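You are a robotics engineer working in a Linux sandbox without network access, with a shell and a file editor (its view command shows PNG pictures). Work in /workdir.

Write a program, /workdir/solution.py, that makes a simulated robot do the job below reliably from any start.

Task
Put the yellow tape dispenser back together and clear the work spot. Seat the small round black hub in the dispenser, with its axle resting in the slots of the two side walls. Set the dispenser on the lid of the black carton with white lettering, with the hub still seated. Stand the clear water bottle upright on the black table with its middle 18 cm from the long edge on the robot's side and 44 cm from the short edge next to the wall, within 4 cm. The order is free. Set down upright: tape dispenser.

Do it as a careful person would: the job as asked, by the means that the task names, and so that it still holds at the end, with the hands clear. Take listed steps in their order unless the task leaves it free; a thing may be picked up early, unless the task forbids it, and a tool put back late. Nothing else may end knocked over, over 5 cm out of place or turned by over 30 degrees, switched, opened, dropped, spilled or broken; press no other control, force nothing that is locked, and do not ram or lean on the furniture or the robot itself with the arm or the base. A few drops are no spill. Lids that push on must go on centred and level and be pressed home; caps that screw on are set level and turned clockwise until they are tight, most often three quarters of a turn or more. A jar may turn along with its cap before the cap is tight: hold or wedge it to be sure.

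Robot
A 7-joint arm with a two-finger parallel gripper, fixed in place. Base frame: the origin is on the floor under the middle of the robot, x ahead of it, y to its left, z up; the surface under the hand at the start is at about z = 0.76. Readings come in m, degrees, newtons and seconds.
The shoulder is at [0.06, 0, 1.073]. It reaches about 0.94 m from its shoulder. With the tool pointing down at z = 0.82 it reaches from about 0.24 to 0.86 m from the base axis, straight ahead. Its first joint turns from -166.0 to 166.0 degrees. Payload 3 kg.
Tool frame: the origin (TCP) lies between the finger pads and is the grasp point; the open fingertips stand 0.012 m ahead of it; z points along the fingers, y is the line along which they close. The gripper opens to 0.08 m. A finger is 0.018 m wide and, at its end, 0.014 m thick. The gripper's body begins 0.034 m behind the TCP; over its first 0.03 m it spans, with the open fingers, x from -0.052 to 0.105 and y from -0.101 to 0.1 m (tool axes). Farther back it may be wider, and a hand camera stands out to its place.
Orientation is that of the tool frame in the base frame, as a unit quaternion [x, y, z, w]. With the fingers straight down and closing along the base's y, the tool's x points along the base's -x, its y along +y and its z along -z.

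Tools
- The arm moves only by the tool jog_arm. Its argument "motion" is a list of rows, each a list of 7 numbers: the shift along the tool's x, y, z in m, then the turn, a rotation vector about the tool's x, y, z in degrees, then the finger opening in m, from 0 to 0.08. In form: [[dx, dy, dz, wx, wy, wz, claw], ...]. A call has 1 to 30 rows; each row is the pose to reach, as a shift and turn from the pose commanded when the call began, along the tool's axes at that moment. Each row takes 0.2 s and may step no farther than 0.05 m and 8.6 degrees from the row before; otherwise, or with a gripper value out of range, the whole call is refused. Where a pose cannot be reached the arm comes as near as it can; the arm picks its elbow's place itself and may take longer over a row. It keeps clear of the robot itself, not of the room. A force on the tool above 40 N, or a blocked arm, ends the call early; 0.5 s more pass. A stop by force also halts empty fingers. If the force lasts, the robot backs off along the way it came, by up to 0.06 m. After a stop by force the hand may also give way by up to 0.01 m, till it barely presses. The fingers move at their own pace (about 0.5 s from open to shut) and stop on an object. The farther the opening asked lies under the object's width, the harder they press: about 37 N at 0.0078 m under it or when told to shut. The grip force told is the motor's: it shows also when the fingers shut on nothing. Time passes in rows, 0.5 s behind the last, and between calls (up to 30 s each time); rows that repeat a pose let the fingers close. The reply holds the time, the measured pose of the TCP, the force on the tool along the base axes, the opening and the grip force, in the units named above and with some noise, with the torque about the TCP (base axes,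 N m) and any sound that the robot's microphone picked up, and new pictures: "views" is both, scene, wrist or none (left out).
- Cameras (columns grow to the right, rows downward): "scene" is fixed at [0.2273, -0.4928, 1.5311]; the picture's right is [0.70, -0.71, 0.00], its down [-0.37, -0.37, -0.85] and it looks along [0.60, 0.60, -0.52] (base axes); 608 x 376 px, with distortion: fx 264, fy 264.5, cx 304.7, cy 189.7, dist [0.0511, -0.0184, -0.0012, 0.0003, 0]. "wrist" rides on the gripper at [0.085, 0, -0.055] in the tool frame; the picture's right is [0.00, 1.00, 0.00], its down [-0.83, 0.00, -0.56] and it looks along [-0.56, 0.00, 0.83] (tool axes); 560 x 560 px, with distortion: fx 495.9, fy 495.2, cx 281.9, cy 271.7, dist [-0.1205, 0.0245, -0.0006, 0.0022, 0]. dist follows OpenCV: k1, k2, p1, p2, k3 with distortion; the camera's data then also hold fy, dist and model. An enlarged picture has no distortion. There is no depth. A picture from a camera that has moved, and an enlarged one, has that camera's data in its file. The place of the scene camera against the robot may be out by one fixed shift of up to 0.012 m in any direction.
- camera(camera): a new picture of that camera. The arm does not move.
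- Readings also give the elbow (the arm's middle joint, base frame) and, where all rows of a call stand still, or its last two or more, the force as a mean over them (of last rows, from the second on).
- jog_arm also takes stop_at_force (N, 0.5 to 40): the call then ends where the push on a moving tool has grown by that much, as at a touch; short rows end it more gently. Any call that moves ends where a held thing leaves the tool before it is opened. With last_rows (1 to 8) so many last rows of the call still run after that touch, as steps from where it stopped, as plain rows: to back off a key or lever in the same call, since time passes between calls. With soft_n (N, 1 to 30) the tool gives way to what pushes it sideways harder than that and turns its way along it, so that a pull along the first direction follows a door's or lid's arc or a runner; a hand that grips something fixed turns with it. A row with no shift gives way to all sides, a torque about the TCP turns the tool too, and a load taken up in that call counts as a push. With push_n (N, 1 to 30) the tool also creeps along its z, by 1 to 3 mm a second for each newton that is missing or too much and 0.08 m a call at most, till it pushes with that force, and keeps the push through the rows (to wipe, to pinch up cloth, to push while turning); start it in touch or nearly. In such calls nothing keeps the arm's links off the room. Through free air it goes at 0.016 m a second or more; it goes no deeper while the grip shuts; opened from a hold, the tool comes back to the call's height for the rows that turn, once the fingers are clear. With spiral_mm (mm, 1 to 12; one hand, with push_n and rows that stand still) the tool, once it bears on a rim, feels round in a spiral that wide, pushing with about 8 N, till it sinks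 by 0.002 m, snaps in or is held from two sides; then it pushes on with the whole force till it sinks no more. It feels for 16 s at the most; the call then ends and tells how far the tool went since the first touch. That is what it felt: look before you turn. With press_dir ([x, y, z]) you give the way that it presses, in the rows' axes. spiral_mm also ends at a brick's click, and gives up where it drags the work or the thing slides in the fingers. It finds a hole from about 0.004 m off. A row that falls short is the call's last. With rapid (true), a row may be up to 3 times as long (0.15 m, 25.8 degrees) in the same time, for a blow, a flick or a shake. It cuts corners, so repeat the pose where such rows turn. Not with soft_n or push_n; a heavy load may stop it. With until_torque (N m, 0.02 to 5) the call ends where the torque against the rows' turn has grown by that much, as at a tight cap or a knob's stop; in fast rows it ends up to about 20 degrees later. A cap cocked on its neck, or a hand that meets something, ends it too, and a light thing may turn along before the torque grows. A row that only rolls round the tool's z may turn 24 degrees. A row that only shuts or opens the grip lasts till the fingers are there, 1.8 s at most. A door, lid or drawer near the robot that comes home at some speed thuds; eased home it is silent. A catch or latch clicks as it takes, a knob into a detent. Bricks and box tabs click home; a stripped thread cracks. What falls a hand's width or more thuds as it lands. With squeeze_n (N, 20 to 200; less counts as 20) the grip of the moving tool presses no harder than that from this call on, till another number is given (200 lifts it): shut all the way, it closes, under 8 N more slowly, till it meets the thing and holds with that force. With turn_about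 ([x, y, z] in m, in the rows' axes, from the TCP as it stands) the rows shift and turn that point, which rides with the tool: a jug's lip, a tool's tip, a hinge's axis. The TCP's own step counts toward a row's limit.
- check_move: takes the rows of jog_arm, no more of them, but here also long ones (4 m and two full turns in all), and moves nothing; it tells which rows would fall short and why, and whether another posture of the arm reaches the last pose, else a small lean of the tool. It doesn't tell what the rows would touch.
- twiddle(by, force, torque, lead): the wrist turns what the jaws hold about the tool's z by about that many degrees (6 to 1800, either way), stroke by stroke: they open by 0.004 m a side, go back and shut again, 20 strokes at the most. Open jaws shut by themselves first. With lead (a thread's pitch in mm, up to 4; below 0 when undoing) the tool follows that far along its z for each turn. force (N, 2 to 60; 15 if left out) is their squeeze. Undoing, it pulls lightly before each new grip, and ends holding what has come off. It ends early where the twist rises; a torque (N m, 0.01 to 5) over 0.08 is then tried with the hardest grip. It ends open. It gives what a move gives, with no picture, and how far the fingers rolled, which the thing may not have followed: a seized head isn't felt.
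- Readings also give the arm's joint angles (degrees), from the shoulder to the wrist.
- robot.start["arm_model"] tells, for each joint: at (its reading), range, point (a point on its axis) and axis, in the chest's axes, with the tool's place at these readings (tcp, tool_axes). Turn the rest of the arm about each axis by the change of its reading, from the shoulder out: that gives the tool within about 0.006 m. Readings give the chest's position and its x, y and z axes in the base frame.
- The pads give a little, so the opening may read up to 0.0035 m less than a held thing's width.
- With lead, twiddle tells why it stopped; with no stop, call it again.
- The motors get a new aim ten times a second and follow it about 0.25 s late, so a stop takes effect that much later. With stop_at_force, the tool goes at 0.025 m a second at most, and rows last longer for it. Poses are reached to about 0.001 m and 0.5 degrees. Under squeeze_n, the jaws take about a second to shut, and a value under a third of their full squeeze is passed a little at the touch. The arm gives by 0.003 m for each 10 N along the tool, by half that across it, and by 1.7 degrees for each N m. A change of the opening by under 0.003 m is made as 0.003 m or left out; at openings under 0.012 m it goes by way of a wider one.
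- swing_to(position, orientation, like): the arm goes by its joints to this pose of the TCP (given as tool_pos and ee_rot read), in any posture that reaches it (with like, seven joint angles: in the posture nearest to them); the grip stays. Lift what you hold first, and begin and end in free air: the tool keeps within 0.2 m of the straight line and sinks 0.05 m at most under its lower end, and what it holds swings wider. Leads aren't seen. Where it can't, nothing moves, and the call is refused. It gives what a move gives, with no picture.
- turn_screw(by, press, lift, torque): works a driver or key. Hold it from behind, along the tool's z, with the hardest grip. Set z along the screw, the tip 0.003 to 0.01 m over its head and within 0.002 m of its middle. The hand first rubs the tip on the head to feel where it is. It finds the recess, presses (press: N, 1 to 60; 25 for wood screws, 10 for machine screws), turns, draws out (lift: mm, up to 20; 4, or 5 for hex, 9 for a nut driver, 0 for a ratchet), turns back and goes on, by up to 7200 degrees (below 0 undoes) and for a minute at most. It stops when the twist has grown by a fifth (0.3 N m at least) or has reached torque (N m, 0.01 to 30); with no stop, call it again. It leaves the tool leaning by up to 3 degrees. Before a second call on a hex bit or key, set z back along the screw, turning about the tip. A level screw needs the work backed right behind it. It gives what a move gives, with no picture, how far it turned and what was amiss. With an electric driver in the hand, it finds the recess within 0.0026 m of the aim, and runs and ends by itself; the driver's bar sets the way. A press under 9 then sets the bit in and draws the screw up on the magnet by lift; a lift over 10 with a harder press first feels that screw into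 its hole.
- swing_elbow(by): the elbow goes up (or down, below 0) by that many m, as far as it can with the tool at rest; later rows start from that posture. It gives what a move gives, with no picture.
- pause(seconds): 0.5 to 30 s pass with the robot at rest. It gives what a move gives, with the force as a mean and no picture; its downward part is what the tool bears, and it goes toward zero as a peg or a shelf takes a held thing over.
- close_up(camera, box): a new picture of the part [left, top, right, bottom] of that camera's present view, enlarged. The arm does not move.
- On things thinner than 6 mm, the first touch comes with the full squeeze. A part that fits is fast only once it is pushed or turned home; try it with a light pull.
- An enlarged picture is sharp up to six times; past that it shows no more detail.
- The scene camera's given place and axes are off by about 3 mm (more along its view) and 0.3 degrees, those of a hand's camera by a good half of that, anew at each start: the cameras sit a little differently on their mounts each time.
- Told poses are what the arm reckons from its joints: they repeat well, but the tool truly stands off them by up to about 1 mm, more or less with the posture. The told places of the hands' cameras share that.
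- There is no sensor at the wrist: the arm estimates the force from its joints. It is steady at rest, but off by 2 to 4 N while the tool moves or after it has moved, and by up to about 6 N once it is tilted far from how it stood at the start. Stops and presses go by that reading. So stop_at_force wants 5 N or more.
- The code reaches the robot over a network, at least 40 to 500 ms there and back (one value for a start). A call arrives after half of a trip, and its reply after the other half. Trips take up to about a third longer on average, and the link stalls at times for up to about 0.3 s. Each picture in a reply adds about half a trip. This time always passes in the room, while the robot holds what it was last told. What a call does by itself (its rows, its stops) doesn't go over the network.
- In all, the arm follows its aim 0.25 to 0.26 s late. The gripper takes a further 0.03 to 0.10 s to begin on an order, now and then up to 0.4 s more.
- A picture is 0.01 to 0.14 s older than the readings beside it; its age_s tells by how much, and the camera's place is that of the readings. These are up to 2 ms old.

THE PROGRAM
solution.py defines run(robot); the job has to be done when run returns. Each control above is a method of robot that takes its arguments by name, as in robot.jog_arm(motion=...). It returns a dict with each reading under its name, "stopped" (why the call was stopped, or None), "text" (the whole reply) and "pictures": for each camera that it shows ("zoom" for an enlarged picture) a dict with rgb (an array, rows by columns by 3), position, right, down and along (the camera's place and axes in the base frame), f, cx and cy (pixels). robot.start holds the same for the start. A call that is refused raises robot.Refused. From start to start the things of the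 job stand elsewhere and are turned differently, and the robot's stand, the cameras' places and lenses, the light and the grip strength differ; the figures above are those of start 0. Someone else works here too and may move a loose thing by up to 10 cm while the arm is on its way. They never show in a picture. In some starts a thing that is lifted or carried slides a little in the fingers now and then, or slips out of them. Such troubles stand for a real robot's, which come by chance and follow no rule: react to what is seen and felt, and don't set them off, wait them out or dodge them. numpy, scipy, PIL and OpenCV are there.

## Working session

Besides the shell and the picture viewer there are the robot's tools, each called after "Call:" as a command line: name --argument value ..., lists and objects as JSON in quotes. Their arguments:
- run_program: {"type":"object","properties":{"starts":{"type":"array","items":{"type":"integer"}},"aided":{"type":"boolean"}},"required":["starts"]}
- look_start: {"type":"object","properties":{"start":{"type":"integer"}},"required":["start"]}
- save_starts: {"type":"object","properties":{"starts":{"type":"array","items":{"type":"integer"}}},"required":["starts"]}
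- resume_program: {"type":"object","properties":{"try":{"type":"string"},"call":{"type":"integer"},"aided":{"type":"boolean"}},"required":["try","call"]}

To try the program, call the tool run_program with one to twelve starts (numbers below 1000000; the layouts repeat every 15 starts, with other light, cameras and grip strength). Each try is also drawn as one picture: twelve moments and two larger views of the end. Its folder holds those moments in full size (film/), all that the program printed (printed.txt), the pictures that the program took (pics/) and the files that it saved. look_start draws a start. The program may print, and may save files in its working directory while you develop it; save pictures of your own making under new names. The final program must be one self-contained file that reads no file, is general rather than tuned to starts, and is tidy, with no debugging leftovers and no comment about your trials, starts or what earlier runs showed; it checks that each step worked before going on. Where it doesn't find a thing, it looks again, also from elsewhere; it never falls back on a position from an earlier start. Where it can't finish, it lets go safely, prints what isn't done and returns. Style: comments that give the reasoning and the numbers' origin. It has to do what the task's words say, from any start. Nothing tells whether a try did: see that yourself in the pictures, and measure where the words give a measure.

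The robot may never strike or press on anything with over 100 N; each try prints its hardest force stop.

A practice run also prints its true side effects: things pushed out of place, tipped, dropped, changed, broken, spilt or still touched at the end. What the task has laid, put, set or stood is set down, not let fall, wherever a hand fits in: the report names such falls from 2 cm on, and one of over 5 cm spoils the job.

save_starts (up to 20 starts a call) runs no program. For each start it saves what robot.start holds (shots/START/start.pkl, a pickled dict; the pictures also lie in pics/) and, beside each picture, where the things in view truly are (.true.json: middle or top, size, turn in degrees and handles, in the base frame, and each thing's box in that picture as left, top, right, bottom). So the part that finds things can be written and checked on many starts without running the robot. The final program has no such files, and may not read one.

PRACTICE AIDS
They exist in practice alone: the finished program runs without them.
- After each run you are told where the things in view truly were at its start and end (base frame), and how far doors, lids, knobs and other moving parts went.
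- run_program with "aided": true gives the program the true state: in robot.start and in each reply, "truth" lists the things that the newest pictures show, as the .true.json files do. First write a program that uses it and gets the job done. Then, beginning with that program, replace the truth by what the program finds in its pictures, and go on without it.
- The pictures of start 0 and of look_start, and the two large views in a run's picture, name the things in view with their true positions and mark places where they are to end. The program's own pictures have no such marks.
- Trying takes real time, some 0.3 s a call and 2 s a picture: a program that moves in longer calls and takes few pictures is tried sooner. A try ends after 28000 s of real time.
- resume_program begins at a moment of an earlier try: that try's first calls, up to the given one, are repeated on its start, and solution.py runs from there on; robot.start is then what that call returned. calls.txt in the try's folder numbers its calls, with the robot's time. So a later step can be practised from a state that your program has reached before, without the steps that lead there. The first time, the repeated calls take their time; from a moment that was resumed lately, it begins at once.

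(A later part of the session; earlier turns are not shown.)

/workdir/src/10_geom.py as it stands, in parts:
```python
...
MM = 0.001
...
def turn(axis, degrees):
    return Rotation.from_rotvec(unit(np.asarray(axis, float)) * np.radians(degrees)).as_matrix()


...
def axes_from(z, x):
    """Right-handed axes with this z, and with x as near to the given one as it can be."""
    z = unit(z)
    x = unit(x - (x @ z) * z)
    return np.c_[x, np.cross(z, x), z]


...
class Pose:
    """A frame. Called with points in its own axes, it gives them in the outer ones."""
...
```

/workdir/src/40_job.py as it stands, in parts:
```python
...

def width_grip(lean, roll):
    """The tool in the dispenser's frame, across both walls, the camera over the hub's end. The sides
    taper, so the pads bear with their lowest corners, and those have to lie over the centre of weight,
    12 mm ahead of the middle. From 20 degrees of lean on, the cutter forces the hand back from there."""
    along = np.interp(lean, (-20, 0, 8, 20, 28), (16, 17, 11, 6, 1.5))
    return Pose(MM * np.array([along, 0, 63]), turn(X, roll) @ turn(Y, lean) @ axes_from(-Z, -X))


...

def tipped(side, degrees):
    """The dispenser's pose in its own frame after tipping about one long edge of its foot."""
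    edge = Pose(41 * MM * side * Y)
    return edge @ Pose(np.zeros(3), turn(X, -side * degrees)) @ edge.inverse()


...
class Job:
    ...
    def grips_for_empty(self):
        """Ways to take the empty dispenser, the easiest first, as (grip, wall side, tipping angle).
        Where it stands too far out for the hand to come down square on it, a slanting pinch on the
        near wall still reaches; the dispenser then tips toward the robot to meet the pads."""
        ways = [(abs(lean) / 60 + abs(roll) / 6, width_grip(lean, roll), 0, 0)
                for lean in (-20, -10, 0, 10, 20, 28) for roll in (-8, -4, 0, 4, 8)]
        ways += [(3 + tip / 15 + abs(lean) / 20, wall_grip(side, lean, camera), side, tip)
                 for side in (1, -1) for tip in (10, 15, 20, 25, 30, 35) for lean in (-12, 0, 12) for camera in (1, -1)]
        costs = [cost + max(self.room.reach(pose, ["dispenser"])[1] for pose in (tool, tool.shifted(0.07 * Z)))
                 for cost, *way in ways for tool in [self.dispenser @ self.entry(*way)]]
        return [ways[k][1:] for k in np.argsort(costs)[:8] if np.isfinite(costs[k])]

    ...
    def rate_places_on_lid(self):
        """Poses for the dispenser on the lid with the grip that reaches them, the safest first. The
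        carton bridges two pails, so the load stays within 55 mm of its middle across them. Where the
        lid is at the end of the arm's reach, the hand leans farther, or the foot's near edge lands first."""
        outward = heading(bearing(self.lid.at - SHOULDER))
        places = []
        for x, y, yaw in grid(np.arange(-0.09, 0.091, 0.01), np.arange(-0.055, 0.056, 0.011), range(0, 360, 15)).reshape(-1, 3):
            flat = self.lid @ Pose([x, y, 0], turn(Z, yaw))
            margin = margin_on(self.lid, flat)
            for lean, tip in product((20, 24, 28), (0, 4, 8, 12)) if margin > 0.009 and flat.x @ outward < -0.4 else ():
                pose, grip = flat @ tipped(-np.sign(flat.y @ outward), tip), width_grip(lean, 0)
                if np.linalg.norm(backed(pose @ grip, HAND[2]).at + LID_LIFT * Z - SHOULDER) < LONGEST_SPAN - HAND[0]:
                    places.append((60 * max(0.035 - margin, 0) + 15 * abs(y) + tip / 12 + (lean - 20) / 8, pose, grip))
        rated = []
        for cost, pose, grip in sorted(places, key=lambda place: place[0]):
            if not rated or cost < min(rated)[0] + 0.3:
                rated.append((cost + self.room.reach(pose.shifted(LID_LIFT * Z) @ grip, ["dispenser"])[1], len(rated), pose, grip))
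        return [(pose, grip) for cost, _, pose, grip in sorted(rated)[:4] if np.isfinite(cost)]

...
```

```bash
cd /workdir && python3 - <<'E'
p='src/40_job.py'; s=open(p).read()
def rep(a,b):
    global s
    assert s.count(a)>=1,(a,s.count(a)); s=s.replace(a,b)
def cut(a,b,new):
    global s
    i=s.index(a); j=s.index(b,i); s=s[:i]+new+s[j:]
cut('def width_grip','def tipped','''def width_grip(lean, roll=0):
    """The tool in the dispenser's frame, across both walls, the camera over the hub's end. The sides
    taper, so the pads bear with their lowest corners, and those have to lie over the centre of weight,
    12 mm ahead of the middle. A seated hub asks for 20 degrees of lean; the cutter allows 28."""
    leans, along, up = np.transpose([(-30, 14, 63), (-20, 16, 63), (0, 17, 63), (8, 11, 63),
                                     (20, 7, 63), (24, 5, 63), (28, 3.5, 66)])
    at = MM * np.array([np.interp(lean, leans, along), 0, np.interp(lean, leans, up)])
    return Pose(at, turn(X, roll) @ turn(Y, lean) @ axes_from(-Z, -X))


def wall_grip(side, lean, camera):
    """The tool in the dispenser's frame, pinching one wall of the empty well, with the camera over
    the hub's end (-1) or over the cutter (1), which it clears only when it leans back."""
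    return Pose(MM * np.array([4, 22 * side, 70]), turn(Y, lean) @ axes_from(-Z, camera * X))


''')
cut('        ways = [(abs(lean) / 60','        costs = [cost + max(','''        ways = [(abs(lean) / 40 + abs(roll) / 6, width_grip(lean, roll), 0, 0)
                for lean, roll in product((-28, -20, -10, 0, 8, 20, 26), (-4, 0, 4))]
        ways += [(1.5 + tip / 12 + abs(lean) / 25, wall_grip(side, lean, camera), side, tip)
                 for side, tip, lean, camera in product((1, -1), range(0, 36, 5), range(-38, 23, 12), (-1, 1))
                 if camera < 0 or lean < -20]
''')
rep('width_grip(lean, 0)','width_grip(lean)')
open(p,'w').write(s)
E
OMP_NUM_THREADS=1 python3 dev/t6.py
```

```text
L0 rate 1.9s inplace True ins 0.9 | lid [-10.   0.] -135 tip 0 lean 24 margin 32 n14 q0 [  3.  55.  -7.  72. -21.  58. -70.] q1 [  40.   49.   -0.   42.    3.   65. -186.] 2s
L1 rate 1.6s inplace False | side 0 tip 0 lean -0 roll 0 h 0.810 n12 spot [ 557. -336.] 146 r0.60 ins 0.2 | lid [0. 0.] -135 tip 0 lean 20 margin 35 n18 q0 [ -34.   28.   -0.  130.    0.    2. -180.] q1 [  35.   43.    2.   51.    2.   66. -189.] 3s
L2 rate 1.7s inplace False | side -1 tip 25 lean -2 roll 0 h 0.827 n21 spot [ 533. -369.] 142 r0.60 ins 0.2 | lid [0. 0.] 180 tip 0 lean 20 margin 41 n18 q0 [ -38.   28.   -0.  130.    0.    2. -180.] q1 [  40.   37.   -5.   60.  -10.   67. -141.] 3s
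L3 rate 1.7s inplace False | side -1 tip 15 lean -2 roll 0 h 0.821 n22 spot [ 185. -587.] 102 r0.60 ins 0.2 | lid [-10.   0.] -135 tip 0 lean 24 margin 32 n18 q0 [-119.   36.   33.  122.  -81.   13. -118.] q1 [ -10.   43.    3.   52.    2.   61. -189.] 3s
L4 rate 1.6s inplace False | side 0 tip 0 lean 20 roll 0 h 0.810 n9 spot [ 599. -263.] 154 r0.60 ins 0.2 | lid [-10. -56.] 180 tip 12 lean 24 margin 31 n17 q0 [ -67.   36.   33.  122.  -81.   13. -118.] q1 [  36.   45.   -2.   49.   -4.   59. -141.] 2s
L5 rate 1.7s inplace False | side 0 tip 0 lean 20 roll 0 h 0.810 n23 spot [ 616. -225.] 158 r0.60 ins 0.2 | lid [-10. -56.] 180 tip 12 lean 20 margin 31 n17 q0 [ -22.   28.   -0.  130.    0.    2. -180.] q1 [  40.   45.    0.   48.   -5.   64. -136.] 3s
L6 rate 1.6s inplace False | side 1 tip 5 lean -2 roll 0 h 0.814 n14 spot [ 533. -369.] 142 r0.60 ins 0.2 | lid [0. 0.] 180 tip 0 lean 20 margin 41 n18 q0 [ -38.   28.   -0.  130.    0.    2. -180.] q1 [  40.   37.   -5.   60.  -10.   67. -141.] 3s
L7 rate 1.4s inplace False | side -1 tip 10 lean 10 roll 0 h 0.857 n23 spot [ 616. -225.] 158 r0.60 ins 0.2 | lid [-30. -56.] 180 tip 12 lean 28 margin 11 n17 q0 [ -66.   38.   36.  121.  -95.   13. -106.] q1 [  41.   49.   -3.   44.   -8.   59. -135.] 2s
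L8 rate 1.6s inplace False | side 0 tip 0 lean 8 roll 0 h 0.810 n22 spot [ 557. -336.] 146 r0.60 ins 0.2 | lid [0. 0.] -135 tip 0 lean 20 margin 35 n18 q0 [ -34.   28.   -0.  130.    0.    2. -180.] q1 [  35.   43.    2.   51.    2.   66. -189.] 3s
L9 rate 1.5s inplace False | side -1 tip 10 lean -2 roll 0 h 0.817 n22 spot [ 533. -369.] 142 r0.60 ins 0.2 | lid [0. 0.] 180 tip 0 lean 20 margin 41 n18 q0 [ -38.   28.   -0.  130.    0.    2. -180.] q1 [  40.   37.   -5.   60.  -10.   67. -141.] 3s
L10 rate 1.5s inplace False | side 0 tip 0 lean -28 roll 0 h 0.810 n14 spot [ 557. -336.] 146 r0.60 ins 0.2 | lid [0. 0.] -135 tip 0 lean 20 margin 35 n18 q0 [ -34.   28.   -0.  130.    0.    2. -180.] q1 [  35.   43.    2.   51.    2.   66. -189.] 3s
L11 rate 1.9s inplace False | side 0 tip 0 lean -0 roll 0 h 0.810 n13 spot [ 185. -587.] 102 r0.60 ins 0.2 | lid [-10. -56.] 180 tip 12 lean 20 margin 31 n18 q0 [ -78.   28.   -0.  130.    0.    2. -180.] q1 [ -14.   45.    2.   48.   -2.   64. -146.] 3s
L12 rate 1.6s inplace False | side 0 tip 0 lean 20 roll 0 h 0.810 n9 spot [ 599. -263.] 154 r0.60 ins 0.2 | lid [-10. -56.] 180 tip 12 lean 24 margin 31 n17 q0 [ -67.   36.   33.  122.  -81.   13. -118.] q1 [  36.   45.   -2.   49.   -4.   59. -141.] 2s
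L13 rate 1.6s inplace False | side 0 tip 0 lean -0 roll -4 h 0.810 n11 spot [ 616. -225.] 158 r0.60 ins 0.2 | lid [-10. -56.] 180 tip 12 lean 20 margin 31 n17 q0 [ -22.   28.   -0.  130.    0.    2. -180.] q1 [  40.   45.    0.   48.   -5.   64. -136.] 2s
L14 rate 1.6s inplace False | side 1 tip 0 lean -2 roll 0 h 0.810 n9 spot [ 616. -225.] 158 r0.60 ins 0.2 | lid [-10. -56.] 180 tip 12 lean 20 margin 31 n17 q0 [ -22.   28.   -0.  130.    0.    2. -180.] q1 [  40.   45.    0.   48.   -5.   64. -136.] 2s
```

```bash
cd /workdir && wc -l src/*.py && cat src/10_geom.py && cat dev/build.sh dev/debug.py dev/mk.sh
```

```text
   90 src/10_geom.py
  471 src/20_vision.py
  279 src/30_arm.py
  584 src/40_job.py
 1424 total
from functools import partial
from itertools import product

import cv2
import numpy as np
from scipy.ndimage import map_coordinates
from scipy.spatial.transform import Rotation

MM = 0.001
X, Y, Z = np.eye(3)
TABLE_Z = 0.76          # height of the surface, as given with the robot
TABLE_WIDTH = 0.77      # measured, as are the sizes of the things below
BOTTLE_GOAL = (0.18, 0.44)  # from the near long edge and from the short edge at the wall


class Setback(Exception):
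    """A step did not work; the job looks at the scene anew and goes on from what it finds."""


# ---------------------------------------------------------------- geometry

def unit(v):
    return v / (np.linalg.norm(v, axis=-1, keepdims=True) + 1e-12)


def turn(axis, degrees):
    return Rotation.from_rotvec(unit(np.asarray(axis, float)) * np.radians(degrees)).as_matrix()


def heading(degrees):
    return turn(Z, degrees)[:, 0]


def bearing(v):
    return np.degrees(np.arctan2(v[1], v[0]))


def angle(a, b):
    return np.degrees(np.arccos(np.clip(unit(a) @ unit(b), -1, 1)))


def axes_from(z, x):
    """Right-handed axes with this z, and with x as near to the given one as it can be."""
    z = unit(z)
    x = unit(x - (x @ z) * z)
    return np.c_[x, np.cross(z, x), z]


def grid(*ranges):
    return np.stack(np.meshgrid(*ranges, indexing="ij"), -1).astype(float)


def ring(count):
    a = np.linspace(0, 2 * np.pi, count, endpoint=False)
    return np.c_[np.cos(a), np.sin(a), 0 * a]


class Pose:
    """A frame. Called with points in its own axes, it gives them in the outer ones."""

    def __init__(self, at, axes=np.eye(3)):
        self.at, self.axes = np.array(at, float), axes
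        self.x, self.y, self.z = axes.T

    def __call__(self, points):
        return np.asarray(points) @ self.axes.T + self.at

    def __matmul__(self, inner):
        return Pose(self(inner.at), self.axes @ inner.axes)

    def local(self, points):
        return (points - self.at) @ self.axes

    def inverse(self):
        return Pose(-self.at @ self.axes, self.axes.T)

    def shifted(self, shift):
        return Pose(self.at + shift, self.axes)

    def twisted(self, twist):
        """Shifted by twist[:3], and turned about its own origin by the vector twist[3:]."""
        return Pose(self.at + twist[:3], Rotation.from_rotvec(twist[3:]).as_matrix() @ self.axes)

    def twist_to(self, other):
        return np.r_[other.at - self.at, Rotation.from_matrix(other.axes @ self.axes.T).as_rotvec()]

    def near(self, other, metres, degrees):
        twist = self.twist_to(other)
        return np.linalg.norm(twist[:3]) < metres and np.degrees(np.linalg.norm(twist[3:])) < degrees

#!/bin/bash
cd /workdir; cat src/*.py > solution.py; [ "$1" = final ] || cat dev/debug.py >> solution.py; python3 -m py_compile solution.py && wc -l solution.py

# ======== dev only ========
import time as _t, traceback as _tb
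np.set_printoptions(suppress=True,linewidth=200)
_TRUTH={}; _CLK=[0]; _N=[0]
def _s(x):
    if isinstance(x,Pose): return f'{(x.at*1000).round(1)} az{bearing(x.x):.1f} zt{angle(x.z,Z):.1f}@{bearing(x.z):.0f}'
    if isinstance(x,np.ndarray): return str((x*1000).round(1))
    if isinstance(x,float): return f'{x:.3f}'
    if isinstance(x,tuple): return '('+', '.join(_s(y) for y in x)+')'
    return str(x)[:40]
_LOG=open('log.txt','w'); _TR=open('trace.txt','w')
def _p(*a): print(f'[{_CLK[0]:6.1f} #{_N[0]}]',*a,file=_LOG,flush=True)
_note=Arm.note
def note(self,reply):
    _CLK[0]=reply.get('clock',0); _N[0]+=reply is not self.robot.start
    for t in reply.get('truth') or []: _TRUTH[t['name']]=t
    print(f"{_N[0]} {_CLK[0]:.1f} p{reply['tool_pos']} r{reply['ee_rot']} q{np.round(reply['joint angles']).astype(int).tolist()} gap {reply['finger_gap']} {reply['grasp_force']} F{reply['ft_force']} T{reply['ft_torque']}",file=_TR,flush=True)
    if reply.get('stopped'): _p('   stopped:',reply['stopped'][:110],reply['ft_force'],reply['finger_gap'])
    if reply.get('sound'): _p('   sound:',reply['sound'])
    return _note(self,reply)
Arm.note=note
def _wrap(cls,name,truth=None,enter=False):
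    f=getattr(cls,name)
    def g(self,*a,**k):
        if enter: _p('>',name)
        r=f(self,*a,**k); t=_TRUTH.get(truth); arm=self if cls is Arm else self.arm
        _p(' ',name,_s(r),(f"| true {t.get('centre',t.get('top'))} {t.get('yaw')} {t.get('tilt')}" if t else ''),(f'| q{arm.joints.round().astype(int)} gap {arm.gap} F{arm.force} z {arm.tool.at[2]:.4f}' if cls is Arm else ''))
        return r
    setattr(cls,name,g)
for n,t in dict(find_lid='carton top',find_dispenser='tape dispenser',find_hub='tape hub',find_bottle='water bottle',hub_is_seated='tape hub',hub_in_hand=None,aim_at_slots='tape dispenser',approach=None).items(): _wrap(Job,n,t)
for n in ('survey','calibrate','bring_to_work_spot','bring_to_lid','seat_hub','stand_bottle','recover'): _wrap(Job,n,None,True)
for n in ('feel','clasp'): _wrap(Arm,n)
_refit=refit
def refit(model,picture,pose):
    r=_refit(model,picture,pose); _p('  refit',model.__name__,_s(r)); return r
_fit=fit
def fit(model,guess,pictures,loose,reaches,*a):
    r=_fit(model,guess,pictures,loose,reaches,*a); _SH.append(round(float(r[1]),2)); return r
_SH=[]
_p0=_p
def _p(*a):
    if _SH: a=a+(f'shares{_SH[-6:]}',); _SH.clear()
    _p0(*a)
_si=Setback.__init__
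def _init(self,*a): _p('!! SETBACK',*a); _si(self,*a)
Setback.__init__=_init
_run=Job.run
def _jobrun(self):
    try: _run(self)
    except BaseException: _p(_tb.format_exc()); raise
    finally: _p('end mount',(self.arm.mount_error[:3]*1e3).round(2),np.degrees(self.arm.mount_error[3:]).round(2),'goal',self.bottle_goal)
Job.run=_jobrun
#!/bin/bash
# dev/mk.sh < snippet : debug build plus an own run()
cd /workdir; cat src/*.py dev/debug.py - > solution.py; python3 -m py_compile solution.py
```

```bash
cd /workdir && cat src/20_vision.py
```

```text
# ---------------------------------------------------------------- pictures

# The colour measures are ratios or wide margins, so the light's cast does not matter.
CHANNELS = {
    "light": lambda r, g, b: (r + g + b) / 3,
    "grey": lambda r, g, b: np.log((r + g + b) / 3 + 8),
    "yellow": lambda r, g, b: np.clip(np.minimum(r, g) - 1.2 * b, 0, None),
    "pure yellow": lambda r, g, b: (np.minimum(r / 0.8, g / 0.6) - 2 * b) / (np.maximum(r / 0.8, g / 0.6) + 25),
    "purple": lambda r, g, b: np.clip(100 * np.log((np.minimum(r, b) + 8) / (np.maximum(g, 0.6 * r) + 8)), 0, 40),
    "red": lambda r, g, b: np.log((r + 8) / (np.maximum(g, b) + 8)),
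    "bluish": lambda r, g, b: np.log((b + 8) / ((r + g) / 2 + 8)),
    "coloured": lambda r, g, b: np.log((np.max([r, g, b], 0) + 8) / (np.min([r, g, b], 0) + 8)),
}
# Corners of a finger, from its pad outward and from the tip back to the gripper's body.
FINGER = MM * np.array([(x, y, z) for x in (-12, 12) for y, z in ((-1, 14), (17, 14), (-1, -34), (34, -34))])


class Picture:
    """A picture of the hand camera, with the parts that the fingers cover marked as hidden."""

    def __init__(self, data, tool, gap, mount_error):
        self.rgb = np.asarray(data["rgb"], np.float32)
        self.tool = tool
        self.camera = Pose(data["position"], np.c_[data["right"], data["down"], data["along"]])
        self.f = data["f"]
        self.lens = np.array([[self.f, 0, data["cx"]], [0, data.get("fy", self.f), data["cy"]], [0, 0, 1]])
        self.distortion = np.array(data.get("dist", np.zeros(5)), float)
        self.channels = {}
        self.correct(mount_error)
        self.hidden = np.pad(np.zeros(np.subtract(self.rgb.shape[:2], 4), np.uint8), 2, constant_values=1)
        for side in (1, -1):
            self.paint(self.hidden, tool((FINGER + gap / 2 * Y) * [1, side, 1]))

    def correct(self, mount_error):
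        """Moves the camera by a twist given in the tool's axes."""
        self.camera = self.camera.twisted((mount_error.reshape(2, 3) @ self.tool.axes.T).ravel())
        self.eye = self.camera.at

    def channel(self, name, blur=0.8):
        if (name, blur) not in self.channels:
            self.channels[name, blur] = CHANNELS[name](*cv2.split(cv2.GaussianBlur(self.rgb, (0, 0), blur)))
        return self.channels[name, blur]

    def pixels(self, points):
        local = self.camera.local(points)
        # The lens model holds only near the field of view; points beyond are kept outside the picture.
        x, y = np.moveaxis(np.clip(local[..., :2] / np.maximum(local[..., 2:], 1e-4), -0.9, 0.9), -1, 0)
        k1, k2, p1, p2, k3 = self.distortion
        r = x * x + y * y
        radial = 1 + r * (k1 + r * (k2 + r * k3))
        bent = np.stack([x * radial + 2 * p1 * x * y + p2 * (r + 2 * x * x),
                         y * radial + 2 * p2 * x * y + p1 * (r + 2 * y * y)], -1)
        return bent * np.diag(self.lens)[:2] + self.lens[:2, 2]

    def rays(self, pixels):
        flat = cv2.undistortPoints(np.reshape(pixels, (-1, 1, 2)).astype(float), self.lens, self.distortion)
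        return unit(np.insert(flat.reshape(np.shape(pixels)), 2, 1, -1) @ self.camera.axes.T)

    def on_plane(self, pixels, height):
        rays = self.rays(pixels)
        return self.eye + rays * (height - self.eye[2]) / np.minimum(rays[..., 2:], -0.05)

    def sample(self, image, points):
        """The image's values at these points in the room, and whether they are in view."""
        where = np.moveaxis(self.pixels(points)[..., ::-1], -1, 0)
        return map_coordinates(image, where, order=1), map_coordinates(self.hidden, where, order=0, cval=1) == 0

    def paint(self, mask, corners):
        """Fills the outline of a convex body into a mask of any resolution."""
        pixels = self.pixels(corners) * len(mask) / len(self.rgb)
        cv2.fillConvexPoly(mask, cv2.convexHull((16 * pixels).astype(np.int32)), 1, shift=4)

    def blobs(self, mask, least):
        """Pixel lists of a mask's connected parts, the largest first."""
        _, labels, stats, _ = cv2.connectedComponentsWithStats((mask & (self.hidden == 0)).astype(np.uint8))
        areas = stats[1:, cv2.CC_STAT_AREA]
        return [np.argwhere(labels == k + 1)[:, ::-1] for k in np.argsort(-areas)[:25] if areas[k] >= least]

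    def edges(self, model, points, normals, reach):
        """For each model point: the way along its normal to the strongest edge within reach,
        whether there is such an edge, and whether the point is in view."""
        steps = np.linspace(-1, 1, 25)[:, None] * (reach + 2.5 * self.pixel_size(points))
        profile, seen = self.sample(self.channel(model.channel), points + steps[..., None] * normals)
        slope = signed(profile[:-4] - profile[4:], model.falls) / (profile.mean(0) + 8)
        peak, each = slope.argmax(0), np.arange(len(points))
        inner = np.clip(peak, 1, len(slope) - 2)
        before, at, after = (slope[inner + k, each] for k in (-1, 0, 1))
        fraction = 0.5 * (before - after) / np.minimum(before - 2 * at + after, -1e-6)
        way = steps[inner + 2, each] + np.clip(fraction, -1, 1) * (steps[1] - steps[0])
        seen = seen.all(0)
        return way, seen & (peak == inner) & (at > model.contrast), seen

    def pixel_size(self, points):
        return np.linalg.norm(points - self.eye, axis=-1) / self.f


def signed(drop, falls):
    """An edge's strength, given whether its channel is to fall (1), rise (-1) or do either (0)."""
    return np.where(falls == 0, np.abs(drop), falls * drop)


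def outline(model, pose, picture):
    points, normals = model.edges(pose.local(picture.eye))
    return pose(points), normals @ pose.axes.T


def slack(xy=0.0, z=0.0, tilt=0.0, yaw=0.0):
    """How far a fit may stray from its first guess (metres and degrees, one sigma, base axes)."""
    return np.r_[xy, xy, z, np.radians([tilt, tilt, yaw])] + 1e-6


def fit(model, guess, pictures, loose, reaches, mount_loose=slack()):
    """Draws the model's outline onto the edges in the pictures (Gauss-Newton, with a search that
    narrows through the reaches, in mm). Gives the pose, the share of the outline in view that lies
    on an edge, and the error of the camera's mount, as far as that was left loose."""
    pose, mount = guess, np.zeros(6)
    stiffness = 1 / np.r_[loose, mount_loose] ** 2
    for reach in reaches:
        normal_matrix, pull = np.diag(stiffness), -stiffness * np.r_[guess.twist_to(pose), mount]
        hits = in_view = 0
        for picture in pictures:
            points, normals = outline(model, pose, picture)
            way, found, seen = picture.edges(model, points, normals, reach * MM)
            noise = 0.3 * MM + picture.pixel_size(points)
            weight = found / (noise ** 2 + (way * noise / (noise + reach * MM / 4)) ** 2 * 4)
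            rows = np.c_[normals, np.cross(points - pose.at, normals), -normals @ picture.tool.axes,
                         -np.cross(points - picture.eye, normals) @ picture.tool.axes]
            normal_matrix += rows.T @ (rows * weight[:, None])
            pull += rows.T @ (weight * way)
            hits, in_view = hits + (found & (np.abs(way) < 1.3 * noise)).sum(), in_view + seen.sum()
        step = np.linalg.solve(normal_matrix, pull)
        pose, mount = pose.twisted(step[:6]), mount + step[6:]
        for picture in pictures:
            picture.correct(step[6:])
    return pose, hits / max(in_view, 30), mount


def best_of(fits, least_share):
    """The pose of the fit with the largest share, or None if none has enough."""
    pose, share, *_ = max(fits, key=lambda result: result[1], default=(None, 0))
    return pose if share > least_share else None


def line_edges(corners, eye, spacing):
    """Points along straight edges (pairs of corners), with their normals across the line of sight."""
    counts = np.maximum(1, np.linalg.norm(corners[:, 1] - corners[:, 0], axis=1) // spacing).astype(int)
    share = np.concatenate([(np.arange(n) + 0.5) / n for n in counts])[:, None]
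    start, end = np.repeat(corners, counts, 0).swapaxes(0, 1)
    return start + share * (end - start), unit(np.cross(start - eye, end - eye))


def hull_edges(corners, eye, spacing):
    """The same for the outline of a convex body, with the normals pointing outward."""
    seen = (corners - eye) @ axes_from(corners.mean(0) - eye, np.array([0.3, 0.5, 0.8]))
    hull = cv2.convexHull(np.float32(seen[:, :2] / seen[:, 2:]), clockwise=True, returnPoints=False)
    return line_edges(corners[np.c_[hull, np.roll(hull, -1)]], eye, spacing)


# ---------------------------------------------------------------- the dispenser

def mirrored(points):
    return MM * np.array([(u, side * v, z) for u, v, z in points for side in (1, -1)])


class Dispenser:
    """Frame: origin under the middle of the base, x toward the cutter, z up. The shape was
    measured from outlines in many views: convex parts, each the hull of balls of 3 mm radius."""
    channel, falls, contrast = "yellow", 1, 0.2
    ROUNDING = 3 * MM
    WALL = MM * np.array([(u, side, z) for u, v, z in (
        (-95.3, 23.5, 57.8), (-88.5, 29.2, 69.4), (-81.6, 28.6, 75.6), (-69.4, 26.3, 81.7),
        (-54.9, 24.8, 84.1), (-35.7, 25.0, 82.2), (-14.8, 24.7, 79.0), (4.7, 24.9, 74.5),
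        (25.6, 26.3, 67.8), (-86.9, 32.1, 56.9)) for side in (v, 18)])
    PARTS = [
        WALL, WALL * [1, -1, 1],
        mirrored([(-103.7, 27.2, 5.7), (-96.6, 35.2, 5.1), (-91.6, 37.9, 5.4), (96.7, 37.9, 5.2),
                  (100.9, 35.5, 5.0)]),                                                      # foot
        mirrored([(-100.8, 25.0, 8.7), (-94.0, 31.9, 8.0), (-87.8, 34.5, 7.9), (97.4, 36.9, 8.7),
                  (100.1, 35.9, 7.6), (98.7, 28.3, 48.0), (-94.7, 25.5, 59.4), (-88.0, 31.4, 59.5),
                  (56.8, 28.4, 56.4), (25.3, 25.7, 67.8)]),                                  # body
        mirrored([(65.1, 27.4, 57.4), (96.0, 27.6, 50.3), (82.3, 16.7, 96.6), (93.9, 17.2, 93.9)]),
        mirrored([(83.8, 18.7, 95.6), (98.6, 19.3, 95.9), (86.0, 19.5, 102.1), (98.4, 19.4, 102.0)]),
    ]
    FOOT = mirrored([(-104, 41, 0), (104, 41, 0)])
    MIDDLE = 45 * MM * Z
    SEAT = MM * np.array([-33.4, 0, 72.5])      # middle of the hub with its axle down in the slots

    @classmethod
    def edges(cls, eye):
        sides = [hull_edges(part, eye, 3 * MM) for part in cls.PARTS]
        points, normals = (np.vstack(column) for column in zip(*sides))
        # A point is on the outline of the whole if it lies inside no part's cone of sight.
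        outer = np.all([((points - eye) @ faces.T).max(1) > -1e-6 for _, faces in sides], 0)
        return (points + cls.ROUNDING * normals)[outer], normals[outer]


def match_dispenser(picture, blob, resting):
    """Tries each resting pose on a yellow blob, sliding it until the centroids meet.
    Gives the poses with the overlap of their outlines, the best first."""
    shrink = 4
    in_view = picture.hidden[::shrink, ::shrink] == 0
    target = np.zeros(picture.hidden.shape, np.uint8)
    target[blob[:, 1], blob[:, 0]] = 1
    cv2.drawContours(target, cv2.findContours(target, cv2.RETR_EXTERNAL, cv2.CHAIN_APPROX_SIMPLE)[0], -1, 1, -1)
    target = (target[::shrink, ::shrink] > 0) & in_view
    matches = []
    for pose in resting:
        middle = pose(Dispenser.MIDDLE)
        aim = picture.on_plane(shrink * np.argwhere(target).mean(0)[::-1], middle[2])
        for _ in range(4):
            pose = pose.shifted(aim - middle)
            drawn = np.zeros(target.shape, np.uint8)
            for part in Dispenser.PARTS:
                picture.paint(drawn, pose(part))
            drawn = (drawn > 0) & in_view
            if not drawn.any():
                break
            middle = picture.on_plane(shrink * np.argwhere(drawn).mean(0)[::-1], middle[2])
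        matches.append(((drawn & target).sum() / (drawn | target).sum(), pose))
    return sorted(matches, key=lambda match: -match[0])


def spot_dispenser(pictures, heights):
    """The dispenser's pose on a surface at one of these heights, or None."""
    resting = [Pose(height * Z, turn(Z, yaw)) for height in heights for yaw in range(0, 360, 15)]
    blobs = [(picture, blob) for picture in pictures
             for blob in picture.blobs(picture.channel("pure yellow") > 0.3, 1200)[:2]]
    fits = [fit(Dispenser, guess, [picture], slack(xy=0.03, z=MM, yaw=20), (14, 10, 6, 4, 2, 2))
            for picture, blob in sorted(blobs, key=lambda pair: -len(pair[1]))[:3]
            for overlap, guess in match_dispenser(picture, blob, resting)[:5] if overlap > 0.6]
    return best_of(fits, 0.6)


# ---------------------------------------------------------------- the hub

class Hub:
    """Frame: origin in the middle, z along the axle. Both faces show the same circles."""
    channel, contrast = "light", 0.03
    RADIUS = 37.5 * MM
    # Rim, inner ring, boss and axle end: radius, height, and whether the picture gets darker (1) or
    # lighter (-1) outward or may do either (0). Without that, one circle passes for its neighbour.
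    CIRCLES = np.array([(36.9, 13.45, 0), (32.95, 13.45, -1), (22.1, 9.45, 1), (19.95, 9.45, -1),
                        (7.1, 15.05, 0), (2.85, 21.5, 0)])
    COUNTS = (72, 72, 48, 48, 24, 12)
    SPOKES = np.vstack([ring(count) for count in COUNTS])
    falls = np.repeat(CIRCLES[:, 2], COUNTS)
    BODY = np.vstack([ring(24) * 40 * MM + side * 15 * MM * Z for side in (1, -1)])
    # Lying, it rests on one end of the axle and on the rim.
    LYING_HEIGHT, LYING_TILT = 21.2 * MM, 12.8

    @classmethod
    def edges(cls, eye):
        radius, height = MM * np.repeat(cls.CIRCLES[:, :2], cls.COUNTS, 0).T
        side = np.sign(eye[2])
        points = radius[:, None] * cls.SPOKES + side * height[:, None] * Z
        return points, side * unit(np.cross(np.cross(Z, cls.SPOKES), eye - points))


def match_hub(pictures, guesses, shifts, loose):
    """The circles lie too close together for a fit to find them from afar, so each guess is first
    tried at each shift; the best few are then fitted. Gives the pose and its share of edges."""
    tried = []
    for guess in guesses:
        score = 0
        for picture in pictures:
            points, normals = (column[::2] for column in outline(Hub, guess, picture))
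            grey = picture.channel("grey", max(0.8, round(0.6 * MM / picture.pixel_size(guess.at), 1)))
            (inner, seen_in), (outer, seen_out) = (picture.sample(grey, points + shifts[:, None] + way * normals)
                                                   for way in (-0.8 * MM, 0.8 * MM))
            score = score + (np.clip(signed(inner - outer, Hub.falls[::2]), -0.2, 0.2) * seen_in * seen_out).sum(1)
        tried.append((score.max(), guess.shifted(shifts[score.argmax()])))
    tried.sort(key=lambda pair: -pair[0])
    return max((fit(Hub, guess, pictures, loose, (1.5, 1.2, 0.8, 0.6))[:2] for _, guess in tried[:3]),
               key=lambda pair: pair[1])


def dark_discs(pictures, middle, span):
    """Places on the table, within span of the middle, that are darker over the hub's width than
    all round it; the darkest first."""
    cell = 3 * MM
    ground = grid(*(np.arange(m - span, m + span, cell) for m in middle[:2]), [TABLE_Z + 0.028])[:, :, 0]
    disc = cv2.getStructuringElement(cv2.MORPH_ELLIPSE, (21, 21)).astype(np.float32)
    around = np.round(ring(8)[:, :2] * 0.055 / cell).astype(int)
    total, count = np.zeros((2, *ground.shape[:2]))
    for picture in pictures:
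        grey, seen = picture.sample(picture.channel("grey"), ground)
        colour = picture.sample(picture.channel("coloured"), ground)[0]
        inside, tint, whole = (cv2.filter2D(np.float32(image), -1, disc / disc.sum()) for image in (grey, colour, seen))
        smooth = cv2.blur(np.where(seen, grey, inside), (5, 5))
        # The second darkest side counts, as the hub's shadow or a neighbour may darken one.
        darker = np.sort([np.roll(smooth, step, (0, 1)) for step in around], 0)[1] - inside
        total += np.where(whole > 0.97, np.minimum(darker, 0.6) * (tint < 0.3), 0)
        count += whole > 0.97
    score = np.float32(total / (count + 0.3))
    peaks = (score == cv2.dilate(score, disc.astype(np.uint8))) & (score > 0.08)
    return ground[peaks][np.argsort(-score[peaks])]


def spot_lying_hub(picture, place):
    """The pose of a hub that lies at about this place in a close picture, or None."""
    at = np.r_[place[:2], TABLE_Z + Hub.LYING_HEIGHT]
    guesses = [Pose(at, turn(heading(a), Hub.LYING_TILT)) for a in range(0, 360, 30)]
    shifts = MM * grid(np.arange(-15, 16, 1.5), np.arange(-15, 16, 1.5), [0]).reshape(-1, 3)
    pose, share = match_hub([picture], guesses, shifts, slack(xy=0.01, z=0.3 * MM, tilt=5))
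    return pose if share > 0.6 else None


# ---------------------------------------------------------------- the carton

def rectangle(x0, x1, y0, y1):
    corners = MM * np.array([(x0, y0, 0), (x1, y0, 0), (x1, y1, 0), (x0, y1, 0)])
    return np.stack([corners, np.roll(corners, -1, 0)], 1)


class Lid:
    """Frame: origin in the middle of the carton's lid, x from the lettering to the printed cake.
    The lid is black but for the lettering, the cake's two tiers and a white strip along one edge."""
    channel, falls, contrast = "light", 0, 0.08
    HALF = np.array([0.145, 0.1375])
    CAKE_MIDDLE, CAKE_AREA = 56 * MM * X, 8900 * MM ** 2
    LINES = np.vstack([rectangle(-145, 145, -137.5, 137.5), rectangle(-145, 145, -137.5, -118)[2:3],
                       rectangle(35, 93, -55, 55)[::2], rectangle(0, 35, -36, 36)[[0, 2, 3]],
                       rectangle(93, 99, -77, 77)[1:2]])
    # Points that are bright (1) or dark (0): the tiers, the strip, and the black beside each.
    PATCHES = [(MM * grid(x, y, [0]).reshape(-1, 3), value) for x, y, value in (
        ((10, 25), (-25, 0, 25), 1), ((45, 65, 85), (-45, 0, 45), 1), (range(-120, 121, 40), (-128,), 1),
        ((-15, 15), (-90, -55, 55, 90), 0), ((50, 75, 120), (-95, 95), 0), (range(-120, 121, 40), (-106, 112), 0))]

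    @classmethod
    def edges(cls, eye):
        return line_edges(cls.LINES, eye, 6 * MM)


def lid_guesses(picture):
    """Takes each bright blob for the cake: its size then tells about how far away it is, and the
    rest of the print, tried at each heading, tells whether it is the cake."""
    for level in (120, 170):
        bright = np.float32(picture.channel("light") > level)
        for blob in picture.blobs(cv2.morphologyEx(bright, cv2.MORPH_OPEN, np.ones((7, 7))) > 0, 800):
            shape = picture.on_plane(cv2.convexHull(blob.astype(np.int32))[:, 0], picture.eye[2] - 1)
            moments = cv2.moments(np.float32(shape[:, :2]))
            area = max(moments["m00"], 1e-6)
            to_cake = np.r_[np.array([moments["m10"], moments["m01"]]) / area - picture.eye[:2], -1]
            for scale in (0.94, 0.97, 1, 1.03, 1.06):
                cake = picture.eye + scale * np.sqrt(Lid.CAKE_AREA / area) * to_cake
                if TABLE_Z < cake[2] < TABLE_Z + 0.45:
                    guesses = [Pose(cake, turn(Z, a)) @ Pose(-Lid.CAKE_MIDDLE) for a in range(0, 360, 4)]
                    agree = 0
                    for patch, value in Lid.PATCHES:
                        got, seen = picture.sample(bright, np.array([guess(patch) for guess in guesses]))
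                        agree += np.where(seen, np.abs(got - value) < 0.5, 0.5).mean(1) / len(Lid.PATCHES)
                    if agree.max() > 0.75:
                        yield guesses[np.flatnonzero(agree == agree.max())[(agree == agree.max()).sum() // 2]]


def spot_lid(pictures):
    """The lid's pose, or None."""
    fits = [fit(Lid, guess, [picture], slack(xy=0.03, z=0.03, yaw=8), (12, 10, 8, 5, 3, 2, 2))
            for picture in pictures for guess in lid_guesses(picture)]
    return best_of(fits, 0.7)


# ---------------------------------------------------------------- the bottle

class Bottle:
    """The bottle is clear, so it is known by its purple cap and the purple band on its label.
    Frame: origin in the middle of the cap, z up the bottle."""
    channel, falls, contrast = "purple", 1, 0.3
    RADIUS, TO_BAND, TO_FOOT = 30 * MM, 143 * MM, 232 * MM
    CAP = np.vstack([ring(40) * 15.4 * MM + side * 6.6 * MM * Z for side in (1, -1)])

    @classmethod
    def edges(cls, eye):
        return hull_edges(cls.CAP, eye, 2 * MM)


def spot_bottle(pictures):
    """Takes each purple blob for the cap of a standing bottle and, with another blob as the band,
    of a lying one. The cap's size in the picture fits only the true one. Gives the pose, or None."""
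    fits = []
    for picture in pictures:
        spots = [blob.mean(0) for blob in picture.blobs(picture.channel("purple") > 17, 80)[:6]]
        low = [picture.on_plane(spot, TABLE_Z + Bottle.RADIUS) for spot in spots]
        guesses = [Pose(picture.on_plane(spot, TABLE_Z + Bottle.TO_FOOT)) for spot in spots]
        guesses += [Pose(cap, axes_from(cap - band, Z)) for cap in low for band in low
                    if abs(np.linalg.norm(cap - band) - Bottle.TO_BAND) < 0.03]
        fits += [fit(Bottle, guess, [picture], slack(xy=5 * MM, z=0.5 * MM), (3, 2, 1)) for guess in guesses]
    return best_of(fits, 0.7)


# ---------------------------------------------------------------- bucket and table

BUCKET_RADIUS, BUCKET_RIM, BUCKET_TOP = 0.145, TABLE_Z + 0.265, TABLE_Z + 0.30
CELL = 4 * MM
GROUND = grid(np.arange(-0.3, 1.2, CELL), np.arange(-1.1, 1.1, CELL), [TABLE_Z])[:, :, 0]


def steps_in(pictures, name, height, least):
    """Lays one channel of the pictures onto a level plane. Gives the points where it steps by more
    than least from cell to cell, and the way in which it rises. Edges at other heights fall
    apart between the pictures, edges at this height add up."""
    points, rises = [], []
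    for picture in pictures:
        values, seen = picture.sample(picture.channel(name), GROUND + (height - TABLE_Z) * Z)
        slope = np.stack(np.gradient(np.where(seen, values, np.nan)), -1)
        steep = np.linalg.norm(slope, axis=-1) > least
        points.append(GROUND[steep][:, :2])
        rises.append(unit(slope[steep]))
    return np.vstack(points), np.vstack(rises)


def spot_bucket(pictures):
    """The middle of the red bucket: the point that its rim's edges face from a radius away."""
    points, rises = steps_in(pictures, "red", BUCKET_RIM, 0.3)
    bins = [np.r_[line, np.inf] - CELL / 2 for line in (GROUND[:, 0, 0], GROUND[0, :, 1])]
    votes = cv2.GaussianBlur(np.histogram2d(*(points + BUCKET_RADIUS * rises).T, bins)[0], (0, 0), 3)
    return GROUND[np.unravel_index(votes.argmax(), votes.shape)] if votes.max() > 1.5 else None


def spot_near_edge(pictures):
    """The table is a shade bluer than floor and walls. Of all pairs of lines a table's width apart,
    its long edges are the one where that shade sets in and ends. Gives a frame on the near edge,
    with x across the table."""
    points, rises = steps_in(pictures, "bluish", TABLE_Z, 0.02)
    best, width = (0, None), round(TABLE_WIDTH / CELL)
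    for degrees in np.arange(-90, 90, 0.4):
        across = heading(degrees)[:2]
        along = rises @ across
        votes = np.bincount(np.clip(points @ across / CELL + 0.5, 0, 400).astype(int),
                            np.sign(along) * (np.abs(along) > 0.9), 401)
        votes = np.convolve(votes, (0.5, 1, 0.5), "same")
        score = votes[25:150] - np.convolve(votes, (1, 1, 1), "same")[25 + width:150 + width] / 3
        if score.max() > best[0]:
            best = score.max(), Pose(TABLE_Z * Z + (25 + score.argmax()) * CELL * heading(degrees), turn(Z, degrees))
    return best[1] if best[0] > 300 else None


def spot_wall_end(pictures, edge):
    """Follows a band just inside the near edge to where the dark table gives way to the bright,
    warm wall. Gives the y of that end in the edge's frame, or None."""
    ys = np.arange(-1.2, 1.2, 2 * MM)
    band = edge(grid(np.arange(0.01, 0.07, 0.005), ys, [0])[:, :, 0])
    best = (3, None)
    for side in (1, -1):
        votes = 0
        for picture in pictures:
            (inner, seen_in), (outer, seen_out) = (
                picture.sample(picture.channel("bluish"), band + way * side * 6 * MM * edge.y) for way in (-1, 1))
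            dark, bright = (picture.sample(picture.channel("grey"), band + way * side * 6 * MM * edge.y)[0]
                            for way in (-1, 1))
            plain = picture.sample(picture.channel("red"), band + side * 6 * MM * edge.y)[0] < 0.35
            votes = votes + (seen_in & seen_out & plain & (inner - outer > 0.1) & (bright - dark > 0.15)).sum(0)
        votes = np.convolve(votes * (side * ys > 0), np.ones(5) / 5, "same")
        if votes.max() > best[0]:
            best = votes.max(), ys[votes > 0.9 * votes.max()].mean()
    return best[1]


def bare_ground(pictures):
    """For each cell of GROUND, how far it is to anything that lies on the table. A cell is bare if
    some picture shows it grey and even; things hide other cells from each side, but always their own."""
    bare = np.zeros(GROUND.shape[:2], bool)
    for picture in pictures:
        grey = picture.channel("grey")
        even = np.abs(grey - np.log(cv2.medianBlur(np.uint8(picture.rgb.mean(2)), 21) + 8.0)) < 0.25
        plain = even & (picture.channel("coloured") < 0.35) & (grey < np.log(190))
        value, seen = picture.sample(cv2.erode(np.float32(plain), np.ones((5, 5))), GROUND)
        bare |= seen & (value > 0.5)
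    return cv2.distanceTransform(bare.astype(np.uint8), cv2.DIST_L2, 5) * CELL
```

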